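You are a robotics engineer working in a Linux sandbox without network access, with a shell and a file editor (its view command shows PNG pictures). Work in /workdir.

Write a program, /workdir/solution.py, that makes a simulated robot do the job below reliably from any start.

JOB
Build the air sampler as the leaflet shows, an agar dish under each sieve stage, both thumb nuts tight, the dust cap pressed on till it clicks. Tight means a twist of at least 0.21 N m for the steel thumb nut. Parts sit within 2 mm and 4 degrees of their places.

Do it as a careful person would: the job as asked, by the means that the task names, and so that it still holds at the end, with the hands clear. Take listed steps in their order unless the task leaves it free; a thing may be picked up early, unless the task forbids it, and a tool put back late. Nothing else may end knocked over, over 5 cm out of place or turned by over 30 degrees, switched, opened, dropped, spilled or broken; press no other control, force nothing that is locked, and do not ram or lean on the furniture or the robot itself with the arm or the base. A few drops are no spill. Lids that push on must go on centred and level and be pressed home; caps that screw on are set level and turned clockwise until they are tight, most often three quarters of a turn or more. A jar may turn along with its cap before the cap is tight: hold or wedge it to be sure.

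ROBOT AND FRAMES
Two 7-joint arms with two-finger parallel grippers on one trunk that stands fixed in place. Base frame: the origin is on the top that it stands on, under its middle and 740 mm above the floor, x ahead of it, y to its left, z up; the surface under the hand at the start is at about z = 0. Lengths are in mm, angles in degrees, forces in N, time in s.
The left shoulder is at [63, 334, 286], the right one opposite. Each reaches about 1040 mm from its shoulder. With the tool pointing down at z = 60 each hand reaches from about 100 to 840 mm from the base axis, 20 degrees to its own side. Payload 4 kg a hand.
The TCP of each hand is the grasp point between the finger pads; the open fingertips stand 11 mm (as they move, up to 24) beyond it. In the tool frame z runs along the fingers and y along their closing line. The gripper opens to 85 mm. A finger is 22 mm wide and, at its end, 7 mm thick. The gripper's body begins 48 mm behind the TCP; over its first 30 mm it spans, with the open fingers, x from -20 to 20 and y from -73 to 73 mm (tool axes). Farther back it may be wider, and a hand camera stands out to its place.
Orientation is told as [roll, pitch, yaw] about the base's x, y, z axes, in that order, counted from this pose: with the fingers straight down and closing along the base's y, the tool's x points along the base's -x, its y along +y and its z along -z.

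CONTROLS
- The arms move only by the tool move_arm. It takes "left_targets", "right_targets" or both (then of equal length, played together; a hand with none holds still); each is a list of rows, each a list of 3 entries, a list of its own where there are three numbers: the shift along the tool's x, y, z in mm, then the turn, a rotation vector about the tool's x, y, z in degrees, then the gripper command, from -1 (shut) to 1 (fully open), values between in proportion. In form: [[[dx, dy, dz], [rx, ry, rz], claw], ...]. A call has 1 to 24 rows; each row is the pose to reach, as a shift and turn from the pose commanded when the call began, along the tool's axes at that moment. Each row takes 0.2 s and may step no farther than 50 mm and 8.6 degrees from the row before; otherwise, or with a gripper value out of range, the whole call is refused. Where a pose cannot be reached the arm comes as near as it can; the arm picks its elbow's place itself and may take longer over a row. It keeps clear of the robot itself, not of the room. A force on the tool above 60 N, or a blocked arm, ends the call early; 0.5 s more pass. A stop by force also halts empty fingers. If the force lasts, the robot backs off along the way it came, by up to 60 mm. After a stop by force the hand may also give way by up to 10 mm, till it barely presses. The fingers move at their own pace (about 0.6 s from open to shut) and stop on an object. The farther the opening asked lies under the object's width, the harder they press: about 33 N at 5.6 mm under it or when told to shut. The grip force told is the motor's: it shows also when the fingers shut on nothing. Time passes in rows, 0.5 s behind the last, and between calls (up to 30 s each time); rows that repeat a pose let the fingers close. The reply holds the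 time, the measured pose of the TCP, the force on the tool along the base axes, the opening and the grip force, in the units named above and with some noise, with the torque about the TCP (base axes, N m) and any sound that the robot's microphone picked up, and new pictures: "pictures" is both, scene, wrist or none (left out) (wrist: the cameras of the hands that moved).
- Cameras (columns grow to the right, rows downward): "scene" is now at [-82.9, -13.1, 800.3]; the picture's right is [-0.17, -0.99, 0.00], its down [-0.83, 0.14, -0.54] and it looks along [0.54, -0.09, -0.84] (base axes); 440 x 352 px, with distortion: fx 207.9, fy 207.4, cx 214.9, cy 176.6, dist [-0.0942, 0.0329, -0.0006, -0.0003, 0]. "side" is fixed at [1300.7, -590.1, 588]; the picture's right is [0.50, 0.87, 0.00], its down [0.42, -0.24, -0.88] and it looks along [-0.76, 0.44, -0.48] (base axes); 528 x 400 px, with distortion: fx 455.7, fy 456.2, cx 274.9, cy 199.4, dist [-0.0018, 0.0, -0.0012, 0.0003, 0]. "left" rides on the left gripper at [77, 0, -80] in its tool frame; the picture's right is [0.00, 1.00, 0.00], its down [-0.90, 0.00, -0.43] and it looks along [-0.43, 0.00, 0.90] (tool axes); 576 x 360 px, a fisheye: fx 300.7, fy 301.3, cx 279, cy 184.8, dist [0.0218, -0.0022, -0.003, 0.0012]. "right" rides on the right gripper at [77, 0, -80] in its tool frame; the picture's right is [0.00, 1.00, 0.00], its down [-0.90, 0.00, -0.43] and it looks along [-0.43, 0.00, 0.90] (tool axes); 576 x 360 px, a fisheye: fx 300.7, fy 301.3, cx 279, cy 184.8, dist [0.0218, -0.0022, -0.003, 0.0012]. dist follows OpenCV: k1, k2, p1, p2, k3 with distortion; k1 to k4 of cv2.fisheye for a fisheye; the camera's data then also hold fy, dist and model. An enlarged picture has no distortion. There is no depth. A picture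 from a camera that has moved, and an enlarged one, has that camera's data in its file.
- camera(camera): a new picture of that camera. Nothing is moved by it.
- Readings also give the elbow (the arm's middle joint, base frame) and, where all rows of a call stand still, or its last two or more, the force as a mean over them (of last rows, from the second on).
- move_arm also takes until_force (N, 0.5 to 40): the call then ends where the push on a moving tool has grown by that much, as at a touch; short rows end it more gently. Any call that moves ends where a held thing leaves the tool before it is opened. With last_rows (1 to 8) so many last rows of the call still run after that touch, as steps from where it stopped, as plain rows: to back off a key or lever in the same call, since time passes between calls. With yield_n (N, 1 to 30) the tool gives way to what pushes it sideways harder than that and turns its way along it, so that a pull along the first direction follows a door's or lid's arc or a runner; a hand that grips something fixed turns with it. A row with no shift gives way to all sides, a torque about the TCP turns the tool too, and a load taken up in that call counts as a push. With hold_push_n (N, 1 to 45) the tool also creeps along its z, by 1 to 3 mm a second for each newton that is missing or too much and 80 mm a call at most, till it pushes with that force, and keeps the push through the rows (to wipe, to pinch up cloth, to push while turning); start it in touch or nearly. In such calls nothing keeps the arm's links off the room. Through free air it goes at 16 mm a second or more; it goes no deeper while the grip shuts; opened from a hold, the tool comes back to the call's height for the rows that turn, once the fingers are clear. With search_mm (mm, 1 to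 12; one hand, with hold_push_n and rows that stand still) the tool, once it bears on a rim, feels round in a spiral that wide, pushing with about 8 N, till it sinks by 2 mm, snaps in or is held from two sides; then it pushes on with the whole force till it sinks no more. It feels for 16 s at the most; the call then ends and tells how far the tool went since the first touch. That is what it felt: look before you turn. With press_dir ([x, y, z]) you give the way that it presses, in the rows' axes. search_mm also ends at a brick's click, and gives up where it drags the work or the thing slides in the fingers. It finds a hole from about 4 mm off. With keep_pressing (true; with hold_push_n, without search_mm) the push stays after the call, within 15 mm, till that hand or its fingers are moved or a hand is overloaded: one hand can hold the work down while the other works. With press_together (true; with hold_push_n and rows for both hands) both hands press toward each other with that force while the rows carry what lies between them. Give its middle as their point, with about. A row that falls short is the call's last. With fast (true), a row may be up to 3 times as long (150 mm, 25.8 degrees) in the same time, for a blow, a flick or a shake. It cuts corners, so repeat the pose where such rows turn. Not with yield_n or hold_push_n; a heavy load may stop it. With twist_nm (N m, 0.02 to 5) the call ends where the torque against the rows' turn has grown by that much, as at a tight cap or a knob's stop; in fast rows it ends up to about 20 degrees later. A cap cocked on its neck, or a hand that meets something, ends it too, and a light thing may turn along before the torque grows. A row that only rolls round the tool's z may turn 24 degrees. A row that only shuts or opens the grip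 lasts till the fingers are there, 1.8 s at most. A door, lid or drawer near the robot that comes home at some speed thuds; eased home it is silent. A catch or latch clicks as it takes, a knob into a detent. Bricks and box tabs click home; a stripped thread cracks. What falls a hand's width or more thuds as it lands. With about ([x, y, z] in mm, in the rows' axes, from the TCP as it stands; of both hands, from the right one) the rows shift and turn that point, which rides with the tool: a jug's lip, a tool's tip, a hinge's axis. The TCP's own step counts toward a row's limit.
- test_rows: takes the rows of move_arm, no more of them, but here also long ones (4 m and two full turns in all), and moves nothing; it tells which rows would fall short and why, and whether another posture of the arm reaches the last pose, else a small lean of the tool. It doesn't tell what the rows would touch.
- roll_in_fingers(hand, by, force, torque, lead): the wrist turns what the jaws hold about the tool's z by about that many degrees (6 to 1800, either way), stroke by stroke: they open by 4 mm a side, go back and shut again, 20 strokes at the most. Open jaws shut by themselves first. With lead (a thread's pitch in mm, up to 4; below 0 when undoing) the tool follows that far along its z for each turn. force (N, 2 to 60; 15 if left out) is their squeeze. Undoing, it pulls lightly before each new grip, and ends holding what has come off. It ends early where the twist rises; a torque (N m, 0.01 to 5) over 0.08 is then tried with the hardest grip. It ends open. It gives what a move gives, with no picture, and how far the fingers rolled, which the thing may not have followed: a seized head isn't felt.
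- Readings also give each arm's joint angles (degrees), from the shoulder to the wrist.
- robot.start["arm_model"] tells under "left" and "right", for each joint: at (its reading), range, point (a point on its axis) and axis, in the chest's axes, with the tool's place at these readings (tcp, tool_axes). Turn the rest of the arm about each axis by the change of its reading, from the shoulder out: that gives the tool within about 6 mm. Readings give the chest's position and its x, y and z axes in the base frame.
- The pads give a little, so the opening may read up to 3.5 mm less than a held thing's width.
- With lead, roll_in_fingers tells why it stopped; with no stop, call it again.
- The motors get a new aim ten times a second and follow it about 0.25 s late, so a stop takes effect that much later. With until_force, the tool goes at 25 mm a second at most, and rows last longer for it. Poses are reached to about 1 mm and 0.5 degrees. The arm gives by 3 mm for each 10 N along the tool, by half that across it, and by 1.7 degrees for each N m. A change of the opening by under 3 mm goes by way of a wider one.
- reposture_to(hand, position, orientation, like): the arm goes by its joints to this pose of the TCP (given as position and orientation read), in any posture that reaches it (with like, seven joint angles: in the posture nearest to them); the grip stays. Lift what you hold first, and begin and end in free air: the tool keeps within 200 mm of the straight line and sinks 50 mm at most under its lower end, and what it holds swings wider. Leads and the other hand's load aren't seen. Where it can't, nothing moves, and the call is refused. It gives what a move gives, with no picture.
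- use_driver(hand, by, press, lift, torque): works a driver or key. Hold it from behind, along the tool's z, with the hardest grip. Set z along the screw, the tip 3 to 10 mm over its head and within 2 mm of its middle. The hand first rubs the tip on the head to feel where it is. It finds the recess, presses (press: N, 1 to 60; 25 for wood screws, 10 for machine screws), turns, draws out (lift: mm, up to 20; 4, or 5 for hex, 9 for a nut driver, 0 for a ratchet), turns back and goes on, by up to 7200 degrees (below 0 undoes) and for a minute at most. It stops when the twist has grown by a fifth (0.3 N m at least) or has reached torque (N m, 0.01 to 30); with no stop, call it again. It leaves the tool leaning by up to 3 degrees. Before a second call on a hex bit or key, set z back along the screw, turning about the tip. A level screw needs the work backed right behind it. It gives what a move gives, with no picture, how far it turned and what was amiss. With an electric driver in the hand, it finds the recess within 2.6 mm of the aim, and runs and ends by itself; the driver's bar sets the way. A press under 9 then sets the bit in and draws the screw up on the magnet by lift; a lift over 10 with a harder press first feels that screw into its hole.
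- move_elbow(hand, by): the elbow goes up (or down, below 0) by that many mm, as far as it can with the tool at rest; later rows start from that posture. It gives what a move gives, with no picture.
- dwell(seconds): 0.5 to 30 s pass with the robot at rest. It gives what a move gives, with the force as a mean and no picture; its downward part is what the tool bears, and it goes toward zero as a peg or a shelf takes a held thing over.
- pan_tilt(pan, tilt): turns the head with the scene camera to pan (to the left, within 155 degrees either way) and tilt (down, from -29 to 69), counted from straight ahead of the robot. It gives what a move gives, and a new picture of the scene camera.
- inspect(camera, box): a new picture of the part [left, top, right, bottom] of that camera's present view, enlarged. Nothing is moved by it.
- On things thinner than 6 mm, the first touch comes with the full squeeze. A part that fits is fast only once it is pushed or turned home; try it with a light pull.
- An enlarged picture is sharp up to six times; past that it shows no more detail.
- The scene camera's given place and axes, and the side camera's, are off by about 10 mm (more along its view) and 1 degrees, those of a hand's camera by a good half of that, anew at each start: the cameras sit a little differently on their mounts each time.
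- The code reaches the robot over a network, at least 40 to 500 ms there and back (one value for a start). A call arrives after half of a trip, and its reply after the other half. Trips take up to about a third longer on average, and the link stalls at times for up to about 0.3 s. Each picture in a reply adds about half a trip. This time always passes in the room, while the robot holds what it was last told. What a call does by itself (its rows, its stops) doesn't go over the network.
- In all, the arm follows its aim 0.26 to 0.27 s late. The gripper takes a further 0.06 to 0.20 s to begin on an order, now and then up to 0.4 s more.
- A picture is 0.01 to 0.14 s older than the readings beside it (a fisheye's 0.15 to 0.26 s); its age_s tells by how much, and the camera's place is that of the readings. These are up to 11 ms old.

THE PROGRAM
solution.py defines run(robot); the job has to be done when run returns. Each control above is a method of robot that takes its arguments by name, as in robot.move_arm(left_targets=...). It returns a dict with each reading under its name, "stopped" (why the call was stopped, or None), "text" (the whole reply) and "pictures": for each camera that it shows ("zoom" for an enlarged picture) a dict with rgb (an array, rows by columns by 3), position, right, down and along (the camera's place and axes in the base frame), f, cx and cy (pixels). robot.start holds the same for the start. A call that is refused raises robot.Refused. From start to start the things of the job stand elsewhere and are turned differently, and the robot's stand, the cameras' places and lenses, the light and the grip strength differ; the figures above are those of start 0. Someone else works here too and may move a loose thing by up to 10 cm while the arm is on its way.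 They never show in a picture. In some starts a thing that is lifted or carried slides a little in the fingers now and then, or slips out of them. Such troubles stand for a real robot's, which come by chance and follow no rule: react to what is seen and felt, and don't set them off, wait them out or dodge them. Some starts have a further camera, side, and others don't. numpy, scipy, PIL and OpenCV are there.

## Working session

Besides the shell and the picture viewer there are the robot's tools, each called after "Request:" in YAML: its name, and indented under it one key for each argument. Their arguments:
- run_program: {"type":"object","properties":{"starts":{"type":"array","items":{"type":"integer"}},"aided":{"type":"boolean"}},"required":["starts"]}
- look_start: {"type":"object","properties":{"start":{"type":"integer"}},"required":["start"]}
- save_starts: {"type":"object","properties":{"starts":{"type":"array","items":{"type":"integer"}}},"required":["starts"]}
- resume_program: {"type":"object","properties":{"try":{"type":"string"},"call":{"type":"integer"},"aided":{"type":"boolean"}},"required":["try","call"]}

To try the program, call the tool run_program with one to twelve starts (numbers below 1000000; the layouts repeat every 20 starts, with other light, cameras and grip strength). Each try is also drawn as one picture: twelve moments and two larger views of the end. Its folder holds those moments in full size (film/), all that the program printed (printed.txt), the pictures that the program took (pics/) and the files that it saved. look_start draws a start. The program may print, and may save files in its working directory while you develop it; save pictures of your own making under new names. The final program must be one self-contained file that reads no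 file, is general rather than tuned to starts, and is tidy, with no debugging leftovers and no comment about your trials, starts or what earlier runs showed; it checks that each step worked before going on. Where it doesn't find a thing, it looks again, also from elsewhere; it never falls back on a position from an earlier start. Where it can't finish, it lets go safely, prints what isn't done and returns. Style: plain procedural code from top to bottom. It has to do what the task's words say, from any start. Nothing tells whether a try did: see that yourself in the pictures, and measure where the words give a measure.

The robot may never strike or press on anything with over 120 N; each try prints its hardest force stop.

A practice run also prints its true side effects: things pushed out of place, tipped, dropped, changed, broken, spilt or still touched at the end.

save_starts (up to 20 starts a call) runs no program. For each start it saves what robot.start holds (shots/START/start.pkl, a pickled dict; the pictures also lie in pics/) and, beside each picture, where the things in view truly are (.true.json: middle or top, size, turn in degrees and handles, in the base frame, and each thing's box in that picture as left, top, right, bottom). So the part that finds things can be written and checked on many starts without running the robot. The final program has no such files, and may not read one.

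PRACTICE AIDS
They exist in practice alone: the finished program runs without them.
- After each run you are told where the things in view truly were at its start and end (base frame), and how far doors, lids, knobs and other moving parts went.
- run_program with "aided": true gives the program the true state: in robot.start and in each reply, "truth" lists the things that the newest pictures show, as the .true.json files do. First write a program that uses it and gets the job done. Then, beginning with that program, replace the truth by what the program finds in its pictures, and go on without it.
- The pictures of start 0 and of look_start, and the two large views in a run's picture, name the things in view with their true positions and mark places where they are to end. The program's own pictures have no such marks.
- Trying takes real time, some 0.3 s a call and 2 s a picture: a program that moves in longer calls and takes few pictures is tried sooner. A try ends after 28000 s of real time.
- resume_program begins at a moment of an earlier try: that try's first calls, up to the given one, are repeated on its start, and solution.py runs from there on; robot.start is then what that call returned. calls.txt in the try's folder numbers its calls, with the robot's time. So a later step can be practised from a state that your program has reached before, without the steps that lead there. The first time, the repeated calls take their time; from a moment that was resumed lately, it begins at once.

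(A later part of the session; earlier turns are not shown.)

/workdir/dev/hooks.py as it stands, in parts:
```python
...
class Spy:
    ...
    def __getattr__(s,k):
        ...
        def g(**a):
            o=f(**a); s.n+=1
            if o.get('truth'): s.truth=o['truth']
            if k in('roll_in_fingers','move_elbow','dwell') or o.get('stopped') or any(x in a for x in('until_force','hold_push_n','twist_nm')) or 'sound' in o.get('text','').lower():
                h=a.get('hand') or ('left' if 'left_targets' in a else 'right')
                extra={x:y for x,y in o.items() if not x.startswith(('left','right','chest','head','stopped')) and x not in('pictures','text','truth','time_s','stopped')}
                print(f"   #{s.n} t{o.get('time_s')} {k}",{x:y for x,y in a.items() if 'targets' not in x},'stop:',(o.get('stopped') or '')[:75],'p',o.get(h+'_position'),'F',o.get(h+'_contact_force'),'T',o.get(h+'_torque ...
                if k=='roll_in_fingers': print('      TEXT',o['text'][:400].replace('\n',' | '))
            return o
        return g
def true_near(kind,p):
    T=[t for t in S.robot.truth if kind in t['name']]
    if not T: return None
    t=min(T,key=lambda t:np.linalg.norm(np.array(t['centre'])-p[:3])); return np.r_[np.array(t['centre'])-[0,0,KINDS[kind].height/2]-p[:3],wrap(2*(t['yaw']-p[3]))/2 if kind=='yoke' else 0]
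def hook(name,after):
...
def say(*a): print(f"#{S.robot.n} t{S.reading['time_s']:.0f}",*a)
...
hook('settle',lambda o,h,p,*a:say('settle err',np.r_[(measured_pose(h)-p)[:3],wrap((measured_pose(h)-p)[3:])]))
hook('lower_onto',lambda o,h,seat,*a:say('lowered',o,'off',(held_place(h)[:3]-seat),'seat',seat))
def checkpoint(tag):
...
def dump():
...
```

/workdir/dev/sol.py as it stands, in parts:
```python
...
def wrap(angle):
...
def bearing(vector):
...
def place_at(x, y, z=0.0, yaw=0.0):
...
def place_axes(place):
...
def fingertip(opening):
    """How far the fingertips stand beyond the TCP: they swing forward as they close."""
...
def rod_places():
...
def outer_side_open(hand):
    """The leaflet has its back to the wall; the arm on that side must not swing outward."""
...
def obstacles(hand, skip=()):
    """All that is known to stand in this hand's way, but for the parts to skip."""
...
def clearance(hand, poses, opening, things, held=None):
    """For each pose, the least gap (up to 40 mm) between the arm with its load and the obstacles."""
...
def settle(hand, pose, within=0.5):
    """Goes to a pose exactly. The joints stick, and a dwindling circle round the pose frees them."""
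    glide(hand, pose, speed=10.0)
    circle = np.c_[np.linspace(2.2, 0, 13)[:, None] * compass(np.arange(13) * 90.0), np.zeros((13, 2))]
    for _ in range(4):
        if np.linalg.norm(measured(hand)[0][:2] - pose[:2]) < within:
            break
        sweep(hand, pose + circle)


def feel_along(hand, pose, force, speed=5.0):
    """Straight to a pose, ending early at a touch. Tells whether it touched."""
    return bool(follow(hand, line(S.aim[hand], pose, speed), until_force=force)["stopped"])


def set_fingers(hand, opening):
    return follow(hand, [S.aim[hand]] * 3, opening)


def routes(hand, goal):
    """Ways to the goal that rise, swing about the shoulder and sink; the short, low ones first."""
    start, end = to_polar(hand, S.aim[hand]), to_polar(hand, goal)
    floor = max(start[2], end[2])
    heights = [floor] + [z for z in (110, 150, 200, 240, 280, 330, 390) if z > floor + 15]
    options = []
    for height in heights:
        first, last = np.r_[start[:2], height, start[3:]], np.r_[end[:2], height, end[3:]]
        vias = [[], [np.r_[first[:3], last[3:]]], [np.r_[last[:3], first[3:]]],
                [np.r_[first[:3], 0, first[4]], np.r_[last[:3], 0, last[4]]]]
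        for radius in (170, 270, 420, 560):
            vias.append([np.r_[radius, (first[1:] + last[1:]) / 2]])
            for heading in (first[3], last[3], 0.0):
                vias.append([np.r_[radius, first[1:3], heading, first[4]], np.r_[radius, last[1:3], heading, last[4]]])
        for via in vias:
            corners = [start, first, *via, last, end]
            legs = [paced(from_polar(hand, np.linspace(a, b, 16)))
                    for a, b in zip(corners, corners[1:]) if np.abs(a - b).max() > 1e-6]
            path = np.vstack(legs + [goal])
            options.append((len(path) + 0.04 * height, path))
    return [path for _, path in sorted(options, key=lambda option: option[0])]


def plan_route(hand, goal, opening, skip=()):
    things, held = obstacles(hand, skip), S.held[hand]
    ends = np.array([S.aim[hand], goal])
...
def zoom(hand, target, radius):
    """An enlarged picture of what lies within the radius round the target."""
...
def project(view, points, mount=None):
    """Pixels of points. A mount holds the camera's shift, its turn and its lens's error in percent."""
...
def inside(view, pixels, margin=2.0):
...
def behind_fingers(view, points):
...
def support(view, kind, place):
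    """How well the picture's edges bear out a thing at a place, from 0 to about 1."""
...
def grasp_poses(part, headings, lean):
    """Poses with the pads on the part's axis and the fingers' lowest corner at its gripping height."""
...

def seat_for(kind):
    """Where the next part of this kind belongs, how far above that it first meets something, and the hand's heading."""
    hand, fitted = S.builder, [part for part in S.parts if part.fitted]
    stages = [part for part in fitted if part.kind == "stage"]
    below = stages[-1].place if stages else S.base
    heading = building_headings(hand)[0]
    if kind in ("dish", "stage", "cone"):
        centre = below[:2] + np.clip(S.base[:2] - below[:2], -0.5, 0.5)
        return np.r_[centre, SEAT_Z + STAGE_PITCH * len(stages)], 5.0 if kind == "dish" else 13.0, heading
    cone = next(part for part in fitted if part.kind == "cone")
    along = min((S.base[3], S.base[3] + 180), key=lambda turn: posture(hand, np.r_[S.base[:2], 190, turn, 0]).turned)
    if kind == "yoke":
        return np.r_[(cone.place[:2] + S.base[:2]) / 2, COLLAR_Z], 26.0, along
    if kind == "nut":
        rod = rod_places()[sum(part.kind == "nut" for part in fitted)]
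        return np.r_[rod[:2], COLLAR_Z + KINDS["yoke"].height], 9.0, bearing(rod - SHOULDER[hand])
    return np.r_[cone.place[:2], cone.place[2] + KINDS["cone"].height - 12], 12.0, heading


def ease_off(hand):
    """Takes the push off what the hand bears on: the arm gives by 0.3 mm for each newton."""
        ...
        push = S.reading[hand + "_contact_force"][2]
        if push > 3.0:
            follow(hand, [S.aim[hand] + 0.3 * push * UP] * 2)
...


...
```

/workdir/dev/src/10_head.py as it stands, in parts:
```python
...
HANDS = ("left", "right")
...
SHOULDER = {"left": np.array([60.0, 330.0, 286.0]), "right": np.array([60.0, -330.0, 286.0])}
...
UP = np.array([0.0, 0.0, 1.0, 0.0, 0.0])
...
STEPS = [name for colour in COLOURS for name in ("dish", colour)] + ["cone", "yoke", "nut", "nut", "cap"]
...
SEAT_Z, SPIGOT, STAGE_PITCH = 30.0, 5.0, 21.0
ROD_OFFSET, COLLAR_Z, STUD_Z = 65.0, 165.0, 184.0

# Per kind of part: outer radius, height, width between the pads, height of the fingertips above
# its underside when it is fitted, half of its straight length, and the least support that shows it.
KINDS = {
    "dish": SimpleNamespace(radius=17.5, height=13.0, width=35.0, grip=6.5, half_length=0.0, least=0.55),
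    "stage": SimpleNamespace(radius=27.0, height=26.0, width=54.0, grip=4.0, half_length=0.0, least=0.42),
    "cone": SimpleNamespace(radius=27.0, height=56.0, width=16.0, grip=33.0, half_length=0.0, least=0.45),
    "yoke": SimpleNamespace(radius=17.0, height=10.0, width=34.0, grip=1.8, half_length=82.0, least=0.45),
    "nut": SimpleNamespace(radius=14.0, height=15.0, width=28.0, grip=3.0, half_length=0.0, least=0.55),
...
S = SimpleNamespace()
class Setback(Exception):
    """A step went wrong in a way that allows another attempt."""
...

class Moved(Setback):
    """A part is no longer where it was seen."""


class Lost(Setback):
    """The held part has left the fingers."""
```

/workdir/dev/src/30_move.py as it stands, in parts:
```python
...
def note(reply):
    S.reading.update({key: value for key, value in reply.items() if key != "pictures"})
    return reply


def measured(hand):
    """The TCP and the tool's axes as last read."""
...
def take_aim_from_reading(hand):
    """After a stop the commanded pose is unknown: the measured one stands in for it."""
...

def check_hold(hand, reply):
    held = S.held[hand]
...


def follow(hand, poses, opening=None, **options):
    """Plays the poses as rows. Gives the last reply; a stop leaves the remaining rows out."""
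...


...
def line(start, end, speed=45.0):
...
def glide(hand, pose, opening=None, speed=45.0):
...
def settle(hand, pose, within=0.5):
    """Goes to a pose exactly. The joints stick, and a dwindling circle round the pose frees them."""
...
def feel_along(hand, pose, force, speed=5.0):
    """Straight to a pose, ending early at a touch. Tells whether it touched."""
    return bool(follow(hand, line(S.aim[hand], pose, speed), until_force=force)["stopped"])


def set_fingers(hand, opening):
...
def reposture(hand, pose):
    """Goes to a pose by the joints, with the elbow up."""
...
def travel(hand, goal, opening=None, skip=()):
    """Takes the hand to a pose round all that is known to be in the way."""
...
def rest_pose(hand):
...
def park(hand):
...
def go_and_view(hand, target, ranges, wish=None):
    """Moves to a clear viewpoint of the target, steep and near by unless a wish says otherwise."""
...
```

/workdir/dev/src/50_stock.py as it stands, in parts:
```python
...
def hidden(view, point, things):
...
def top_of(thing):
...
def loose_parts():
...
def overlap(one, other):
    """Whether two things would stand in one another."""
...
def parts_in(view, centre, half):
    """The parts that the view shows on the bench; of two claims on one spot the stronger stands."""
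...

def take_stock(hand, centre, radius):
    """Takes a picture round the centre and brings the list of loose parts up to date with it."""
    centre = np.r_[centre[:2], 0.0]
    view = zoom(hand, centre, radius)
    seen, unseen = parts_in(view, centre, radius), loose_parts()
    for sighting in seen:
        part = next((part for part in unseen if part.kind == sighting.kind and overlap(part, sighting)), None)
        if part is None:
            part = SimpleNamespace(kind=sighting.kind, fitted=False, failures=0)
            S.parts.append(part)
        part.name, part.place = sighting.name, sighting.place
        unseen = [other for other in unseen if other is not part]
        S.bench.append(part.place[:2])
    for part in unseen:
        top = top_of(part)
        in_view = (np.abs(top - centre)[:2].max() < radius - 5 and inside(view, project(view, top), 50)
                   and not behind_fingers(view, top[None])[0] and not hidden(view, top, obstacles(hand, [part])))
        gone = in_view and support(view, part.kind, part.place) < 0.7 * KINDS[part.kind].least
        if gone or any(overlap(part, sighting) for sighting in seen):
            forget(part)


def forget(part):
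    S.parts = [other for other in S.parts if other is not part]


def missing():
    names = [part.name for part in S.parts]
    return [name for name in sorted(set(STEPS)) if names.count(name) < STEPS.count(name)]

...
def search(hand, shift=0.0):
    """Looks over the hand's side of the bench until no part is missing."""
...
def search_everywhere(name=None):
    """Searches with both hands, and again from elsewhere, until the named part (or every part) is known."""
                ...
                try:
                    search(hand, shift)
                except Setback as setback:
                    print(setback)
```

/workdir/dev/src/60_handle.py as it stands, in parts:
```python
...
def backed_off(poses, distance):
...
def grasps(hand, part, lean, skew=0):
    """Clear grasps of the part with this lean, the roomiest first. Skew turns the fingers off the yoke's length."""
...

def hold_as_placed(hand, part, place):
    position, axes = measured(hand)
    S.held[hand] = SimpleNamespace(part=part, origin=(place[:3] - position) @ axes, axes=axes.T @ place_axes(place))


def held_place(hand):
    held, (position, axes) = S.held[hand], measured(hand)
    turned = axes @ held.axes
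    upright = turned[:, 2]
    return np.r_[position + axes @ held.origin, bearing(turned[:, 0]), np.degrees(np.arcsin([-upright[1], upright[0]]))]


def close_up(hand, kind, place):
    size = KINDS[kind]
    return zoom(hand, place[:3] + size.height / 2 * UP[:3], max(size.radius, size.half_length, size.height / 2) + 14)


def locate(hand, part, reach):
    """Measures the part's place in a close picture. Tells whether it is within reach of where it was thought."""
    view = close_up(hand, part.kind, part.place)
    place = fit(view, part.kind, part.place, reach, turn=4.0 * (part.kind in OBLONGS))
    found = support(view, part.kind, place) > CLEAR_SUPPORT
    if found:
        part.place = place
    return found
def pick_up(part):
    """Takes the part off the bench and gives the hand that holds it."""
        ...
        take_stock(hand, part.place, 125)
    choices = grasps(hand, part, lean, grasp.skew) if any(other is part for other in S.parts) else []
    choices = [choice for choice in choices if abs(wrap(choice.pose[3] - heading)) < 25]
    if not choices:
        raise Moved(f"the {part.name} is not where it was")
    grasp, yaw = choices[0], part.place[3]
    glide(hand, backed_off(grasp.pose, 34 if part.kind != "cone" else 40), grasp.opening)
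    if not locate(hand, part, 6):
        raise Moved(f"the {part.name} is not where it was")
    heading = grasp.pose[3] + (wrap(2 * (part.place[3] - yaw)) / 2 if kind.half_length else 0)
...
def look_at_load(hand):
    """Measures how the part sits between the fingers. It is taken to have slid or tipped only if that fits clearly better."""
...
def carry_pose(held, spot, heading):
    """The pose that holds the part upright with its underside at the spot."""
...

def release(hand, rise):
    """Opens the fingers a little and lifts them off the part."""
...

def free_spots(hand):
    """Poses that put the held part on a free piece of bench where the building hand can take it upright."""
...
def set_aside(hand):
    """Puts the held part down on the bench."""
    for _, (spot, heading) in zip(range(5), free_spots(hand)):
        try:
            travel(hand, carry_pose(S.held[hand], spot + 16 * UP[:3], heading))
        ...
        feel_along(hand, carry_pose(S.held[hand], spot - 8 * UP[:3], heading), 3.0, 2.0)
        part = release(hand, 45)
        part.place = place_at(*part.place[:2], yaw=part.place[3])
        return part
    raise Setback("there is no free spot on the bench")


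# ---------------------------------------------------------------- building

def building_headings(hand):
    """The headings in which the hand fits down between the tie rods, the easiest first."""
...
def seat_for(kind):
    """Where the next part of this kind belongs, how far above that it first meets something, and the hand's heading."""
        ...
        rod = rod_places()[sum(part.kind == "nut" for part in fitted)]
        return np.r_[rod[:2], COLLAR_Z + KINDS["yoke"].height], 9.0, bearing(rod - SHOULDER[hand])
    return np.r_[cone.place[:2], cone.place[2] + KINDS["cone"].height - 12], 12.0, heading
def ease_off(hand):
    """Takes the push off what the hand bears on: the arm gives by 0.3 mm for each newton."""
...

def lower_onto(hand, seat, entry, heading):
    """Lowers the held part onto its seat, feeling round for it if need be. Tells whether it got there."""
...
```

```bash
cd /workdir/dev; python3 - <<'E'
p='src/10_head.py'; s=open(p).read()
s=s.replace('''ROD_OFFSET, COLLAR_Z, STUD_Z = 65.0, 165.0, 184.0
''','''ROD_OFFSET, COLLAR_Z, STUD_Z = 65.0, 165.0, 184.0
THREAD_PITCH, NUT_TORQUE = 1.25, 0.32
''')
s=s.replace('''class Moved(Setback):
    """A part is no longer where it was seen."""


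class Lost(Setback):
    """The held part has left the fingers."""
''','''class Lost(Setback):
    """The held part has left the fingers."""
''')
open(p,'w').write(s)

p='src/30_move.py'; s=open(p).read()
s=s.replace('''    S.reading.update({key: value for key, value in reply.items() if key != "pictures"})
    return reply
''','''    S.reading.update({key: value for key, value in reply.items() if key != "pictures"})
    S.clicked = S.clicked or any(sound in str(reply.get("heard")) for sound in ("snap", "click"))
    return reply
''')
a=s.index('def check_hold'); b=s.index('def follow')
s=s[:a]+'''def hold_as_placed(hand, part, place):
    position, axes = measured(hand)
    S.held[hand] = SimpleNamespace(part=part, origin=(place[:3] - position) @ axes, axes=axes.T @ place_axes(place))


def held_place(hand):
    held, (position, axes) = S.held[hand], measured(hand)
    turned = axes @ held.axes
    upright = turned[:, 2]
    return np.r_[position + axes @ held.origin, bearing(turned[:, 0]), np.degrees(np.arcsin([-upright[1], upright[0]]))]


def check_hold(hand, reply):
    """Notes where the held part was, should it have left the fingers."""
    if S.held[hand] is None:
        return
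    part = S.held[hand].part
    if "left the tool" in (reply["stopped"] or "") or reply[hand + "_gripper_width"] < KINDS[part.kind].width - 5:
        part.place = held_place(hand)
        S.held[hand], S.stray = None, part
        raise Lost(f"the {part.name} has slipped out of the fingers")


'''+s[b:]
s=s.replace('''    return bool(follow(hand, line(S.aim[hand], pose, speed), until_force=force)["stopped"])''','''    speed = max(speed, np.linalg.norm(pose[:3] - S.aim[hand][:3]) / 22)
    return bool(follow(hand, line(S.aim[hand], pose, speed), until_force=force)["stopped"])''')
open(p,'w').write(s)

p='src/50_stock.py'; s=open(p).read()
a=s.index('def take_stock'); b=s.index('def forget')
s=s[:a]+'''def take_stock(hand, centre, radius):
    """Takes a picture round the centre and brings the list of loose parts up to date with it.

    Only a close picture can tell that a part is gone, or overrule a clearer sighting.
    """
    centre = np.r_[centre[:2], 0.0]
    view = zoom(hand, centre, radius)
    close = radius < 160
    for part in loose_parts():
        top = top_of(part)
        in_view = (close and np.abs(top - centre)[:2].max() < radius - 5 and inside(view, project(view, top), 50)
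                   and not behind_fingers(view, top[None])[0] and not hidden(view, top, obstacles(hand, [part])))
        if in_view and support(view, part.kind, part.place) < 0.7 * KINDS[part.kind].least:
            forget(part)
    for seen in parts_in(view, centre, radius):
        rivals = [part for part in loose_parts() if overlap(part, seen)]
        if close or all(part.score < seen.score for part in rivals):
            for part in rivals:
                forget(part)
            part = next((part for part in rivals if part.kind == seen.kind), SimpleNamespace(fitted=False, failures=0))
            part.kind, part.name, part.place, part.score = seen.kind, seen.name, seen.place, seen.score
            S.parts.append(part)
            S.bench.append(part.place[:2])


'''+s[b:]
s=s.replace('''def forget(part):
''','''def known(part):
    return any(other is part for other in S.parts)


def forget(part):
''')
s=s.replace('''def missing():
    names = [part.name for part in S.parts]
''','''def missing():
    names = [part.name for part in S.parts + [held.part for held in S.held.values() if held]]
''')
s=s.replace('''                try:
                    search(hand, shift)
                except Setback as setback:
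                    print(setback)
''','''                try:
                    search(hand, shift)
                except Setback as setback:
                    print(setback)


def search_near(hand, place):
    """Looks for a missing part round the place where it was last, closely at first."""
    spot = np.r_[place[:2], 0.0]
    for radius, ranges in ((150, (260, 320, 380)), (290, (450, 560, 700))):
        if missing() and go_and_view(hand, spot, ranges):
            take_stock(hand, spot, radius)
''')
open(p,'w').write(s)

p='src/60_handle.py'; s=open(p).read()
a=s.index('def hold_as_placed'); b=s.index('def close_up')
s=s[:a]+s[b:]
s=s.replace('''    choices = grasps(hand, part, lean, grasp.skew) if any(other is part for other in S.parts) else []
    choices = [choice for choice in choices if abs(wrap(choice.pose[3] - heading)) < 25]
    if not choices:
        raise Moved(f"the {part.name} is not where it was")
    grasp, yaw = choices[0], part.place[3]
''','''    if not known(part):
        search_near(hand, part.place)
        raise Setback(f"the {part.name} is not where it was")
    choices = [choice for choice in grasps(hand, part, lean, grasp.skew) if abs(wrap(choice.pose[3] - heading)) < 25]
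    if not choices:
        raise Setback(f"the {part.name} needs another grasp")
    grasp, yaw = choices[0], part.place[3]
''')
s=s.replace('''    if not locate(hand, part, 6):
        raise Moved(f"the {part.name} is not where it was")''','''    if not locate(hand, part, 6):
        raise Setback(f"the {part.name} is not where it was")''')
a=s.index('# ---------------------------------------------------------------- building')
open(p,'w').write(s[:a])
open('src/70_build.py','w').write(s[a:s.index('def lower_onto')]+'''def line_up(hand, seat, entry, heading):
    """Holds the part just over where it first meets something, and gives the pose that has it on its seat."""
    look_at_load(hand)
    pose = carry_pose(S.held[hand], seat, heading)
    settle(hand, pose + (entry + 2.5) * UP)
    return pose


def lower_onto(hand, seat, pose):
    """Lowers the held part onto its seat, feeling round for it if need be. Tells whether it got there."""
    def seated():
        return held_place(hand)[2] - seat[2] < 1.3

    feel_along(hand, pose - 6 * UP, 9.0, 1.0)
    if not seated():
        follow(hand, [S.aim[hand]] * 4, hold_push_n=9.0, search_mm=4.0)
    home = seated()
    ease_off(hand)
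    return home


def start_thread(hand, seat, pose):
    """Sets the held nut on its stud and turns it under a light push. Tells whether it then holds against a pull."""
    if not feel_along(hand, pose + 3 * UP, 4.0, 0.7):
        return False
    turned = S.aim[hand] - np.linspace(0, 210, 29)[1:, None] * [0, 0, 0, 1, 0]
    for half in np.split(turned, 2):
        if follow(hand, half, hold_push_n=4.0, twist_nm=0.15)["stopped"]:
            break
    ease_off(hand)
    return feel_along(hand, S.aim[hand] + 4 * UP, 4.0, 0.5)


def tighten(hand):
    """Rolls the nut between the fingers till the twist rises. Gives how far they rolled, or None if it never did."""
    rolled = 0.0
    while rolled < 3600:
        reply = note(S.robot.roll_in_fingers(hand=hand, by=1800, torque=NUT_TORQUE, lead=THREAD_PITCH))
        take_aim_from_reading(hand)
        S.opening[hand] = reply[hand + "_gripper_width"]
        rolled += max(reply["fingers rolled"], 200.0)
        if "torque asked for" in (reply["stopped"] or ""):
            return rolled
    return None


def press_on(hand, seat, pose):
    """Presses the held cap onto the inlet, no harder than the grip bears. Tells whether it went down on it."""
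    S.clicked = False
    feel_along(hand, pose - 9 * UP, 17.0, 1.2)
    home = held_place(hand)[2] - seat[2] < 1.5
    ease_off(hand)
    return home


def press_home(hand, cap):
    """Presses on the cap with the shut fingers."""
    set_fingers(hand, 0.0)
    top = np.r_[cap.place[:2], cap.place[2] + KINDS["cap"].height + fingertip(0.0), S.aim[hand][3], 0.0]
    glide(hand, top + 5 * UP, speed=8.0)
    feel_along(hand, top - 18 * UP, 35.0, 1.2)
    glide(hand, top + 30 * UP, speed=10.0)


def put_in_place(hand):
    """Fits the held part, lets go of it, and looks whether it sits where it should."""
    part = S.held[hand].part
    seat, entry, heading = seat_for(part.kind)
    fit_on = {"nut": start_thread, "cap": press_on}.get(part.kind, lower_onto)
    for _ in range(3):
        travel(hand, carry_pose(S.held[hand], seat + (entry + 12) * UP[:3], heading))
        if fit_on(hand, seat, line_up(hand, seat, entry, heading)):
            break
        glide(hand, S.aim[hand] + (seat[2] + entry + 12 - held_place(hand)[2]) * UP, speed=8.0)
    else:
        raise Setback(f"the {part.name} does not go into its place")
    let_go(hand)
    fast = part.kind != "nut" or (tighten(hand) or 0) > 1300
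    lift_off(hand, 36)
    part.place = place_at(*part.place[:2], seat[2], part.place[3])
    if not locate(hand, part, 4) or np.linalg.norm(part.place[:3] - seat) > 2.5:
        raise Setback(f"the {part.name} is not in its place")
    if part.kind == "cap" and not S.clicked:
        press_home(hand, part)
        fast = S.clicked
    if not fast:
        raise Setback(f"the {part.name} is not fast")
    part.fitted = True


def choose(name):
    """The loose part of this name to take next: a surely seen one near the base that has given no trouble."""
    if name not in [part.name for part in loose_parts()]:
        search_everywhere(name)
    parts = [part for part in loose_parts() if part.name == name]
    if not parts:
        raise Setback(f"no {name} is to be seen")
    return min(parts, key=lambda part: np.linalg.norm(part.place[:2] - S.base[:2]) + 200 * part.failures
               + 600 * (part.score < KINDS[part.kind].least + 0.08))


def fetch_and_fit(name):
    """Takes a part to its place. One that the building hand cannot take upright is first moved to where it can."""
    part = choose(name)
    part.failures += 1
    hand = pick_up(part)
    while hand != S.builder or S.aim[hand][4] != 0:
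        set_aside(hand)
        hand = pick_up(part)
    put_in_place(hand)


# ---------------------------------------------------------------- recovering

def withdraw(hand):
    """Frees the hand from whatever its fingers stand round or on."""
    take_aim_from_reading(hand)
    if clearance(hand, S.aim[hand][None], 85.0, obstacles(hand))[0] < 15:
        if S.held[hand] is None:
            set_fingers(hand, max(S.opening[hand], S.reading[hand + "_gripper_width"] + 10))
        glide(hand, backed_off(S.aim[hand], 45), speed=10.0)


def recover():
    """After a setback: frees the hands, puts down what they hold, and finds what has fallen."""
    for hand in HANDS:
        withdraw(hand)
        if S.held[hand] is not None:
            set_aside(hand)
    if S.stray is not None:
        part, S.stray = S.stray, None
        hand = min(S.calibration, key=lambda hand: np.linalg.norm(S.aim[hand][:3] - part.place[:3]))
        search_near(hand, part.place)


def persist(step, *arguments, attempts=8):
    """Carries out a step, starting afresh after each setback."""
    for attempt in range(attempts):
        try:
            if attempt:
                recover()
            return step(*arguments)
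        except (Setback, S.robot.Refused) as setback:
            print(setback)
    raise Setback("giving up")


''')
p='src/60_handle.py'; s=open(p).read()
a=s.index('def release'); b=s.index('def free_spots')
s=s[:a]+'''def let_go(hand):
    """From here on the part counts as standing where it is."""
    part = S.held[hand].part
    part.place = held_place(hand)
    S.held[hand] = None
    S.parts.append(part)


def lift_off(hand, rise):
    """Opens the fingers a little and lifts them off the part."""
    set_fingers(hand, S.reading[hand + "_gripper_width"] + 14 * (S.reading[hand + "_gripper_force"] > 5))
    glide(hand, S.aim[hand] + rise * UP, speed=15.0)


'''+s[b:]
s=s.replace('''        part = release(hand, 45)
        part.place = place_at(*part.place[:2], yaw=part.place[3])
        return part
''','''        let_go(hand)
        part.place = place_at(*part.place[:2], yaw=part.place[3])
        lift_off(hand, 45)
        return
''').replace('''    """Puts the held part down on the bench."""
''','''    """Puts the held part down on the bench."""
    part = S.held[hand].part
''')
open(p,'w').write(s)
p='src/70_build.py'; s=open(p).read()
s=s.replace("np.r_[rod[:2], COLLAR_Z + KINDS[\"yoke\"].height], 9.0, bearing(rod - SHOULDER[hand])","np.r_[rod[:2], COLLAR_Z + KINDS[\"yoke\"].height], 9.0, bearing(rod - SHOULDER[hand]) + 100")
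open(p,'w').write(s)
open('src/90_run.py','w').write('''# ---------------------------------------------------------------- the job

def begin(robot):
    S.robot, S.reading = robot, dict(robot.start)
    S.lens = robot.start["pictures"]
    S.aim, S.aim_axes, S.rests, S.opening = {}, {}, {}, {hand: 85.0 for hand in HANDS}
    S.held, S.stray, S.clicked = {hand: None for hand in HANDS}, None, False
    S.mount, S.calibration = {camera: np.zeros(7) for camera in (*HANDS, "scene")}, {}
    S.base, S.leaflet, S.parts, S.bench = None, None, [], [(0.0, 0.0)]
    for hand in HANDS:
        take_aim_from_reading(hand)


def raise_arms():
    for hand in HANDS:
        reposture(hand, rest_pose(hand))


def choose_builder():
    able = [hand for hand in HANDS if building_headings(hand)]
    if not able:
        raise Setback("neither hand reaches the base")
    S.builder = min(able, key=lambda hand: abs(np.linalg.norm(S.base[:2] - SHOULDER[hand][:2]) - 430)
                    + 300 * (not outer_side_open(hand)))
    S.bench += [S.base[:2], S.leaflet[:2]]


def prepare():
    """Finds the leaflet, the base and the parts, and calibrates the building hand's camera."""
    for step in (raise_arms, find_leaflet, find_base, choose_builder):
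        persist(step, attempts=2)
    for step in (use, calibrate, calibrate_close_up, look_closer_at_leaflet):
        persist(step, S.builder, attempts=3)
    search_everywhere()


def clear_hands():
    recover()
    for hand in HANDS:
        park(hand)


def run(robot):
    begin(robot)
    steps = list(STEPS)
    try:
        prepare()
        while steps:
            persist(fetch_and_fit, steps[0])
            steps.pop(0)
    except Setback:
        print("Not done, still to be fitted:", ", ".join(steps))
    try:
        persist(clear_hands, attempts=3)
    except Setback:
        print("Not done: the hands could not be parked")
''')
E
python3 - <<'E'
p='/workdir/dev/hooks.py'; s=open(p).read()
s=s.replace("            if o.get('truth'): s.truth=o['truth']\n","            if o.get('truth'): s.truth=o['truth']; watch(s)\n")
s=s.replace("                if k=='roll_in_fingers': print('      TEXT',o['text'][:400].replace('\\n',' | '))\n","")
s=s.replace("'sound' in o.get('text','').lower()","o.get('heard')")
s=s.replace("def true_near","""SEEN={}
def watch(s):
    if not hasattr(S,'held'): return
    for t in s.truth:
        c=np.array(t['centre']); L=SEEN.setdefault(t['name'],[]); many=5 if 'dish' in t['name'] else 2 if 'nut' in t['name'] else 1
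        if any(np.linalg.norm(c-a)<2.5 and abs(t.get('tilt',0)-b)<4 for a,b in L): continue
        if any(S.held[h] is not None and np.linalg.norm(measured(h)[0]-c)<60 for h in HANDS): continue
        near_base=S.base is not None and np.linalg.norm(c[:2]-S.base[:2])<70 and t.get('tilt',0)<3
        mine=any(np.linalg.norm(p.place[:2]-c[:2])<6 for p in S.parts) and t.get('tilt',0)<3
        if len(L)>=many and not mine: print(f'   #{s.n} TRUTH NEW',t['name'],t['centre'],'tilt',t.get('tilt'))
        L.append((c,t.get('tilt',0)))
def true_near""")
s=s.replace("hook('lower_onto'","""hook('start_thread',lambda o,h,seat,*a:say('thread',o,'off',(held_place(h)[:3]-seat)))
hook('press_on',lambda o,h,seat,*a:say('pressed',o,S.clicked,'off',(held_place(h)[:3]-seat)))
hook('tighten',lambda o,h:say('tightened',o))
hook('fetch_and_fit',lambda o,n:checkpoint(n))
hook('prepare',lambda o:checkpoint('prepared'))
_recover=recover
def recover():
    if S.base is not None: checkpoint('RECOVER')
    _recover()
hook('lower_onto'""")
open(p,'w').write(s)
open('/workdir/dev/t_5.py','w').write('''_run=run
def run(robot):
    try: _run(Spy(robot))
    except Exception: traceback.print_exc(file=__import__('sys').stdout)
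    say('END'); dump()
''')
E
./build.sh t_5.py; grep -n "Moved\|release(" src/*.py; free -m
```

```text
1561 dev/sol.py
               total        used        free      shared  buff/cache   available
Mem:            3987         348        3528          13         329        3638
Swap:              0           0           0
```

```bash
cd /workdir/dev; python3 - <<'E'
p='src/50_stock.py'; s=open(p).read()
a=s.index('    close = radius < 160'); b=s.index('def known')
s=s[:a]+'''    close, unseen = radius < 160, loose_parts()
    for seen in parts_in(view, centre, radius):
        rivals = [part for part in loose_parts() if overlap(part, seen)]
        unseen = [part for part in unseen if not overlap(part, seen)]
        if close or all(part.score < seen.score for part in rivals):
            for part in rivals:
                forget(part)
            part = next((part for part in rivals if part.kind == seen.kind), SimpleNamespace(fitted=False, failures=0))
            part.kind, part.name, part.place, part.score = seen.kind, seen.name, seen.place, seen.score
            S.parts.append(part)
            S.bench.append(part.place[:2])
    for part in unseen if close else []:
        top = top_of(part)
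        in_view = (np.abs(top - centre)[:2].max() < radius - 5 and inside(view, project(view, top), 50)
                   and not behind_fingers(view, top[None])[0] and not hidden(view, top, obstacles(hand, [part])))
        if in_view and support(view, part.kind, part.place) < 0.7 * KINDS[part.kind].least:
            forget(part)


'''+s[b:]
open(p,'w').write(s)

p='src/70_build.py'; s=open(p).read()
a=s.index('def tighten'); b=s.index('def choose(')
s=s[:a]+'''def press_on(hand, seat, pose):
    """Presses the held cap onto the inlet, no harder than the grip bears. Tells whether it went down on it."""
    S.clicked = False
    feel_along(hand, pose - 9 * UP, 17.0, 1.2)
    home = held_place(hand)[2] - seat[2] < 1.5
    ease_off(hand)
    return home


def put_in_place(hand):
    """Fits the held part, lets go of it, and looks whether it sits where it should."""
    part = S.held[hand].part
    seat, entry, heading = seat_for(part.kind)
    fit_on = {"nut": start_thread, "cap": press_on}.get(part.kind, lower_onto)
    for _ in range(3):
        travel(hand, carry_pose(S.held[hand], seat + (entry + 12) * UP[:3], heading))
        if fit_on(hand, seat, line_up(hand, seat, entry, heading)):
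            break
        glide(hand, S.aim[hand] + (seat[2] + entry + 12 - held_place(hand)[2]) * UP, speed=8.0)
    else:
        raise Setback(f"the {part.name} does not go into its place")
    release(hand, part.kind == "nut" and held_place(hand)[2] or seat[2])
    if part.kind != "nut" and (not locate(hand, part, 4) or np.linalg.norm(part.place[:3] - seat) > 2.5):
        raise Setback(f"the {part.name} is not in its place")
    part.fitted = True


'''+s[b:]
s=s.replace('''    release(hand, part.kind == "nut" and held_place(hand)[2] or seat[2])
    if part.kind != "nut" and (not locate(hand, part, 4) or np.linalg.norm(part.place[:3] - seat) > 2.5):
        raise Setback(f"the {part.name} is not in its place")
    part.fitted = True
''','''    if part.kind == "nut":
        release(hand, held_place(hand)[2])
    else:
        release(hand, seat[2])
        if not locate(hand, part, 4) or np.linalg.norm(part.place[:3] - seat) > 2.5:
            raise Setback(f"the {part.name} is not in its place")
    part.fitted = True
''')
s=s.replace('''    return feel_along(hand, S.aim[hand] + 4 * UP, 4.0, 0.5)
''','''    holds = feel_along(hand, S.aim[hand] + 4 * UP, 4.0, 0.5)
    ease_off(hand)
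    return holds
''')
s=s.replace('''        if push > 3.0:''','''        if abs(push) > 3.0:''')
a=s.index('    hand = pick_up(part)\n    while'); b=s.index('# ---------------------------------------------------------------- recovering')
s=s[:a]+'''    for _ in range(4):
        hand = pick_up(part)
        if hand == S.builder and S.aim[hand][4] == 0:
            return put_in_place(hand)
        set_aside(hand)
    raise Setback(f"the {name} cannot be taken upright")


def press_top(hand, part, force):
    """Presses on a fitted part with the shut fingers, and notes how high it stands."""
    reach = KINDS[part.kind].height + fingertip(0.0)
    top = np.r_[part.place[:2], part.place[2] + reach, bearing(part.place - SHOULDER[hand]), 0.0]
    travel(hand, top + 20 * UP)
    set_fingers(hand, 0.0)
    if not feel_along(hand, top - 18 * UP, force, 1.2):
        raise Setback(f"the {part.name} is not where it was fitted")
    ease_off(hand)
    part.place[2] = measured(hand)[0][2] - reach
    glide(hand, S.aim[hand] + 25 * UP, speed=10.0)


def screw_home(index):
    """Rolls a nut between the fingers till the twist rises, and feels whether it has run down onto the yoke."""
    hand, nut = S.builder, fitted("nut")[index]
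    pose = grasp_poses(nut, [bearing(nut.place - SHOULDER[hand])], 0)[0]
    travel(hand, pose + 25 * UP, KINDS["nut"].width + 14)
    settle(hand, pose + 15 * UP, 0.8)
    if feel_along(hand, pose, 7.0, 3.0):
        raise Setback("the fingers met something on the way to the nut")
    for _ in range(5):
        reply = note(S.robot.roll_in_fingers(hand=hand, by=1800, torque=NUT_TORQUE, lead=THREAD_PITCH))
        tight = "torque asked for" in (reply["stopped"] or "")
        if reply["stopped"]:
            break
    take_aim_from_reading(hand)
    glide(hand, S.aim[hand] + 32 * UP, reply[hand + "_gripper_width"], 12.0)
    press_top(hand, nut, 3.0)
    if not tight or nut.place[2] > NUT_Z + 1.5:
        raise Setback("the nut is not tight on the yoke")


def press_home():
    """Presses harder on the cap if it has not clicked yet."""
    if not S.clicked:
        press_top(S.builder, fitted("cap")[0], 35.0)
    if not S.clicked:
        raise Setback("the cap has not clicked")


'''+s[b:]
s=s.replace('''def seat_for(kind):
    """Where the next part of this kind belongs, how far above that it first meets something, and the hand's heading."""
    hand, fitted = S.builder, [part for part in S.parts if part.fitted]
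    stages = [part for part in fitted if part.kind == "stage"]
''','''def fitted(kind):
    return [part for part in S.parts if part.fitted and part.kind == kind]


def seat_for(kind):
    """Where the next part of this kind belongs, how far above that it first meets something, and the hand's heading."""
    hand, stages = S.builder, fitted("stage")
''')
s=s.replace('''cone = next(part for part in fitted if part.kind == "cone")''','''cone = fitted("cone")[0]''')
s=s.replace('''rod_places()[sum(part.kind == "nut" for part in fitted)]''','''rod_places()[len(fitted("nut"))]''')
s=s.replace('''COLLAR_Z + KINDS["yoke"].height]''','''NUT_Z]''')
s=s.replace('''    return min(parts, key=lambda part: np.linalg.norm(part.place[:2] - S.base[:2]) + 200 * part.failures
               + 600 * (part.score < KINDS[part.kind].least + 0.08))''','''    return min(parts, key=lambda part: np.linalg.norm(part.place[:2] - S.base[:2]) + 200 * part.failures
               + 600 * (part.score < KINDS[part.kind].least + 0.08) - 5000 * (part.place[2] > 0))''')
open(p,'w').write(s)

p='src/10_head.py'; s=open(p).read()
s=s.replace("ROD_OFFSET, COLLAR_Z, STUD_Z = 65.0, 165.0, 184.0","ROD_OFFSET, COLLAR_Z, NUT_Z, STUD_Z = 65.0, 165.0, 175.0, 184.0")
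open(p,'w').write(s)

p='src/60_handle.py'; s=open(p).read()
a=s.index('def let_go'); b=s.index('def free_spots')
s=s[:a]+'''def release(hand, z):
    """Lets go of the part, which stands at this height, and lifts the fingers off it."""
    part, place = S.held[hand].part, held_place(hand)
    part.place, S.held[hand] = place_at(*place[:2], z, place[3]), None
    S.parts.append(part)
    set_fingers(hand, S.reading[hand + "_gripper_width"] + 14)
    glide(hand, S.aim[hand] + 38 * UP, speed=15.0)


'''+s[b:]
s=s.replace('''        let_go(hand)
        part.place = place_at(*part.place[:2], yaw=part.place[3])
        lift_off(hand, 45)
        return
''','''        return release(hand, 0.0)
''').replace('''    """Puts the held part down on the bench."""
    part = S.held[hand].part
''','''    """Puts the held part down on the bench."""
''')
open(p,'w').write(s)

p='src/90_run.py'; s=open(p).read()
a=s.index('def run(')
s=s[:a]+'''def run(robot):
    begin(robot)
    work = [(f"fit the {name}", fetch_and_fit, name) for name in STEPS[:-1]]
    work += [(f"tighten nut {index + 1}", screw_home, index) for index in (0, 1, 0)]
    work += [("fit the cap", fetch_and_fit, "cap"), ("press the cap till it clicks", press_home)]
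    try:
        prepare()
        while work:
            persist(*work[0][1:])
            work.pop(0)
    except Setback:
        print("Not done:", ", ".join(step[0] for step in work))
    try:
        persist(clear_hands, attempts=3)
    except Setback:
        print("Not done: park the hands")
'''
open(p,'w').write(s)
p='hooks.py'; s=open(p).read()
s=s.replace("hook('tighten',lambda o,h:say('tightened',o))","hook('press_top',lambda o,h,p,f:say('top',p.name,p.place[:3],'clicked',S.clicked))")
open(p,'w').write(s)
E
./build.sh t_5.py; sed -n '/^def seat_for/,/^def ease_off/p' sol.py; python3 -m pyflakes --version
```

```text
1575 dev/sol.py
def seat_for(kind):
    """Where the next part of this kind belongs, how far above that it first meets something, and the hand's heading."""
    hand, stages = S.builder, fitted("stage")
    below = stages[-1].place if stages else S.base
    heading = building_headings(hand)[0]
    if kind in ("dish", "stage", "cone"):
        centre = below[:2] + np.clip(S.base[:2] - below[:2], -0.5, 0.5)
        return np.r_[centre, SEAT_Z + STAGE_PITCH * len(stages)], 5.0 if kind == "dish" else 13.0, heading
    cone = fitted("cone")[0]
    along = min((S.base[3], S.base[3] + 180), key=lambda turn: posture(hand, np.r_[S.base[:2], 190, turn, 0]).turned)
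    if kind == "yoke":
        return np.r_[(cone.place[:2] + S.base[:2]) / 2, COLLAR_Z], 26.0, along
    if kind == "nut":
        rod = rod_places()[len(fitted("nut"))]
        return np.r_[rod[:2], NUT_Z], 9.0, bearing(rod - SHOULDER[hand]) + 100
    return np.r_[cone.place[:2], cone.place[2] + KINDS["cone"].height - 12], 12.0, heading
def ease_off(hand):
python3.13: No module named pyflakes
```

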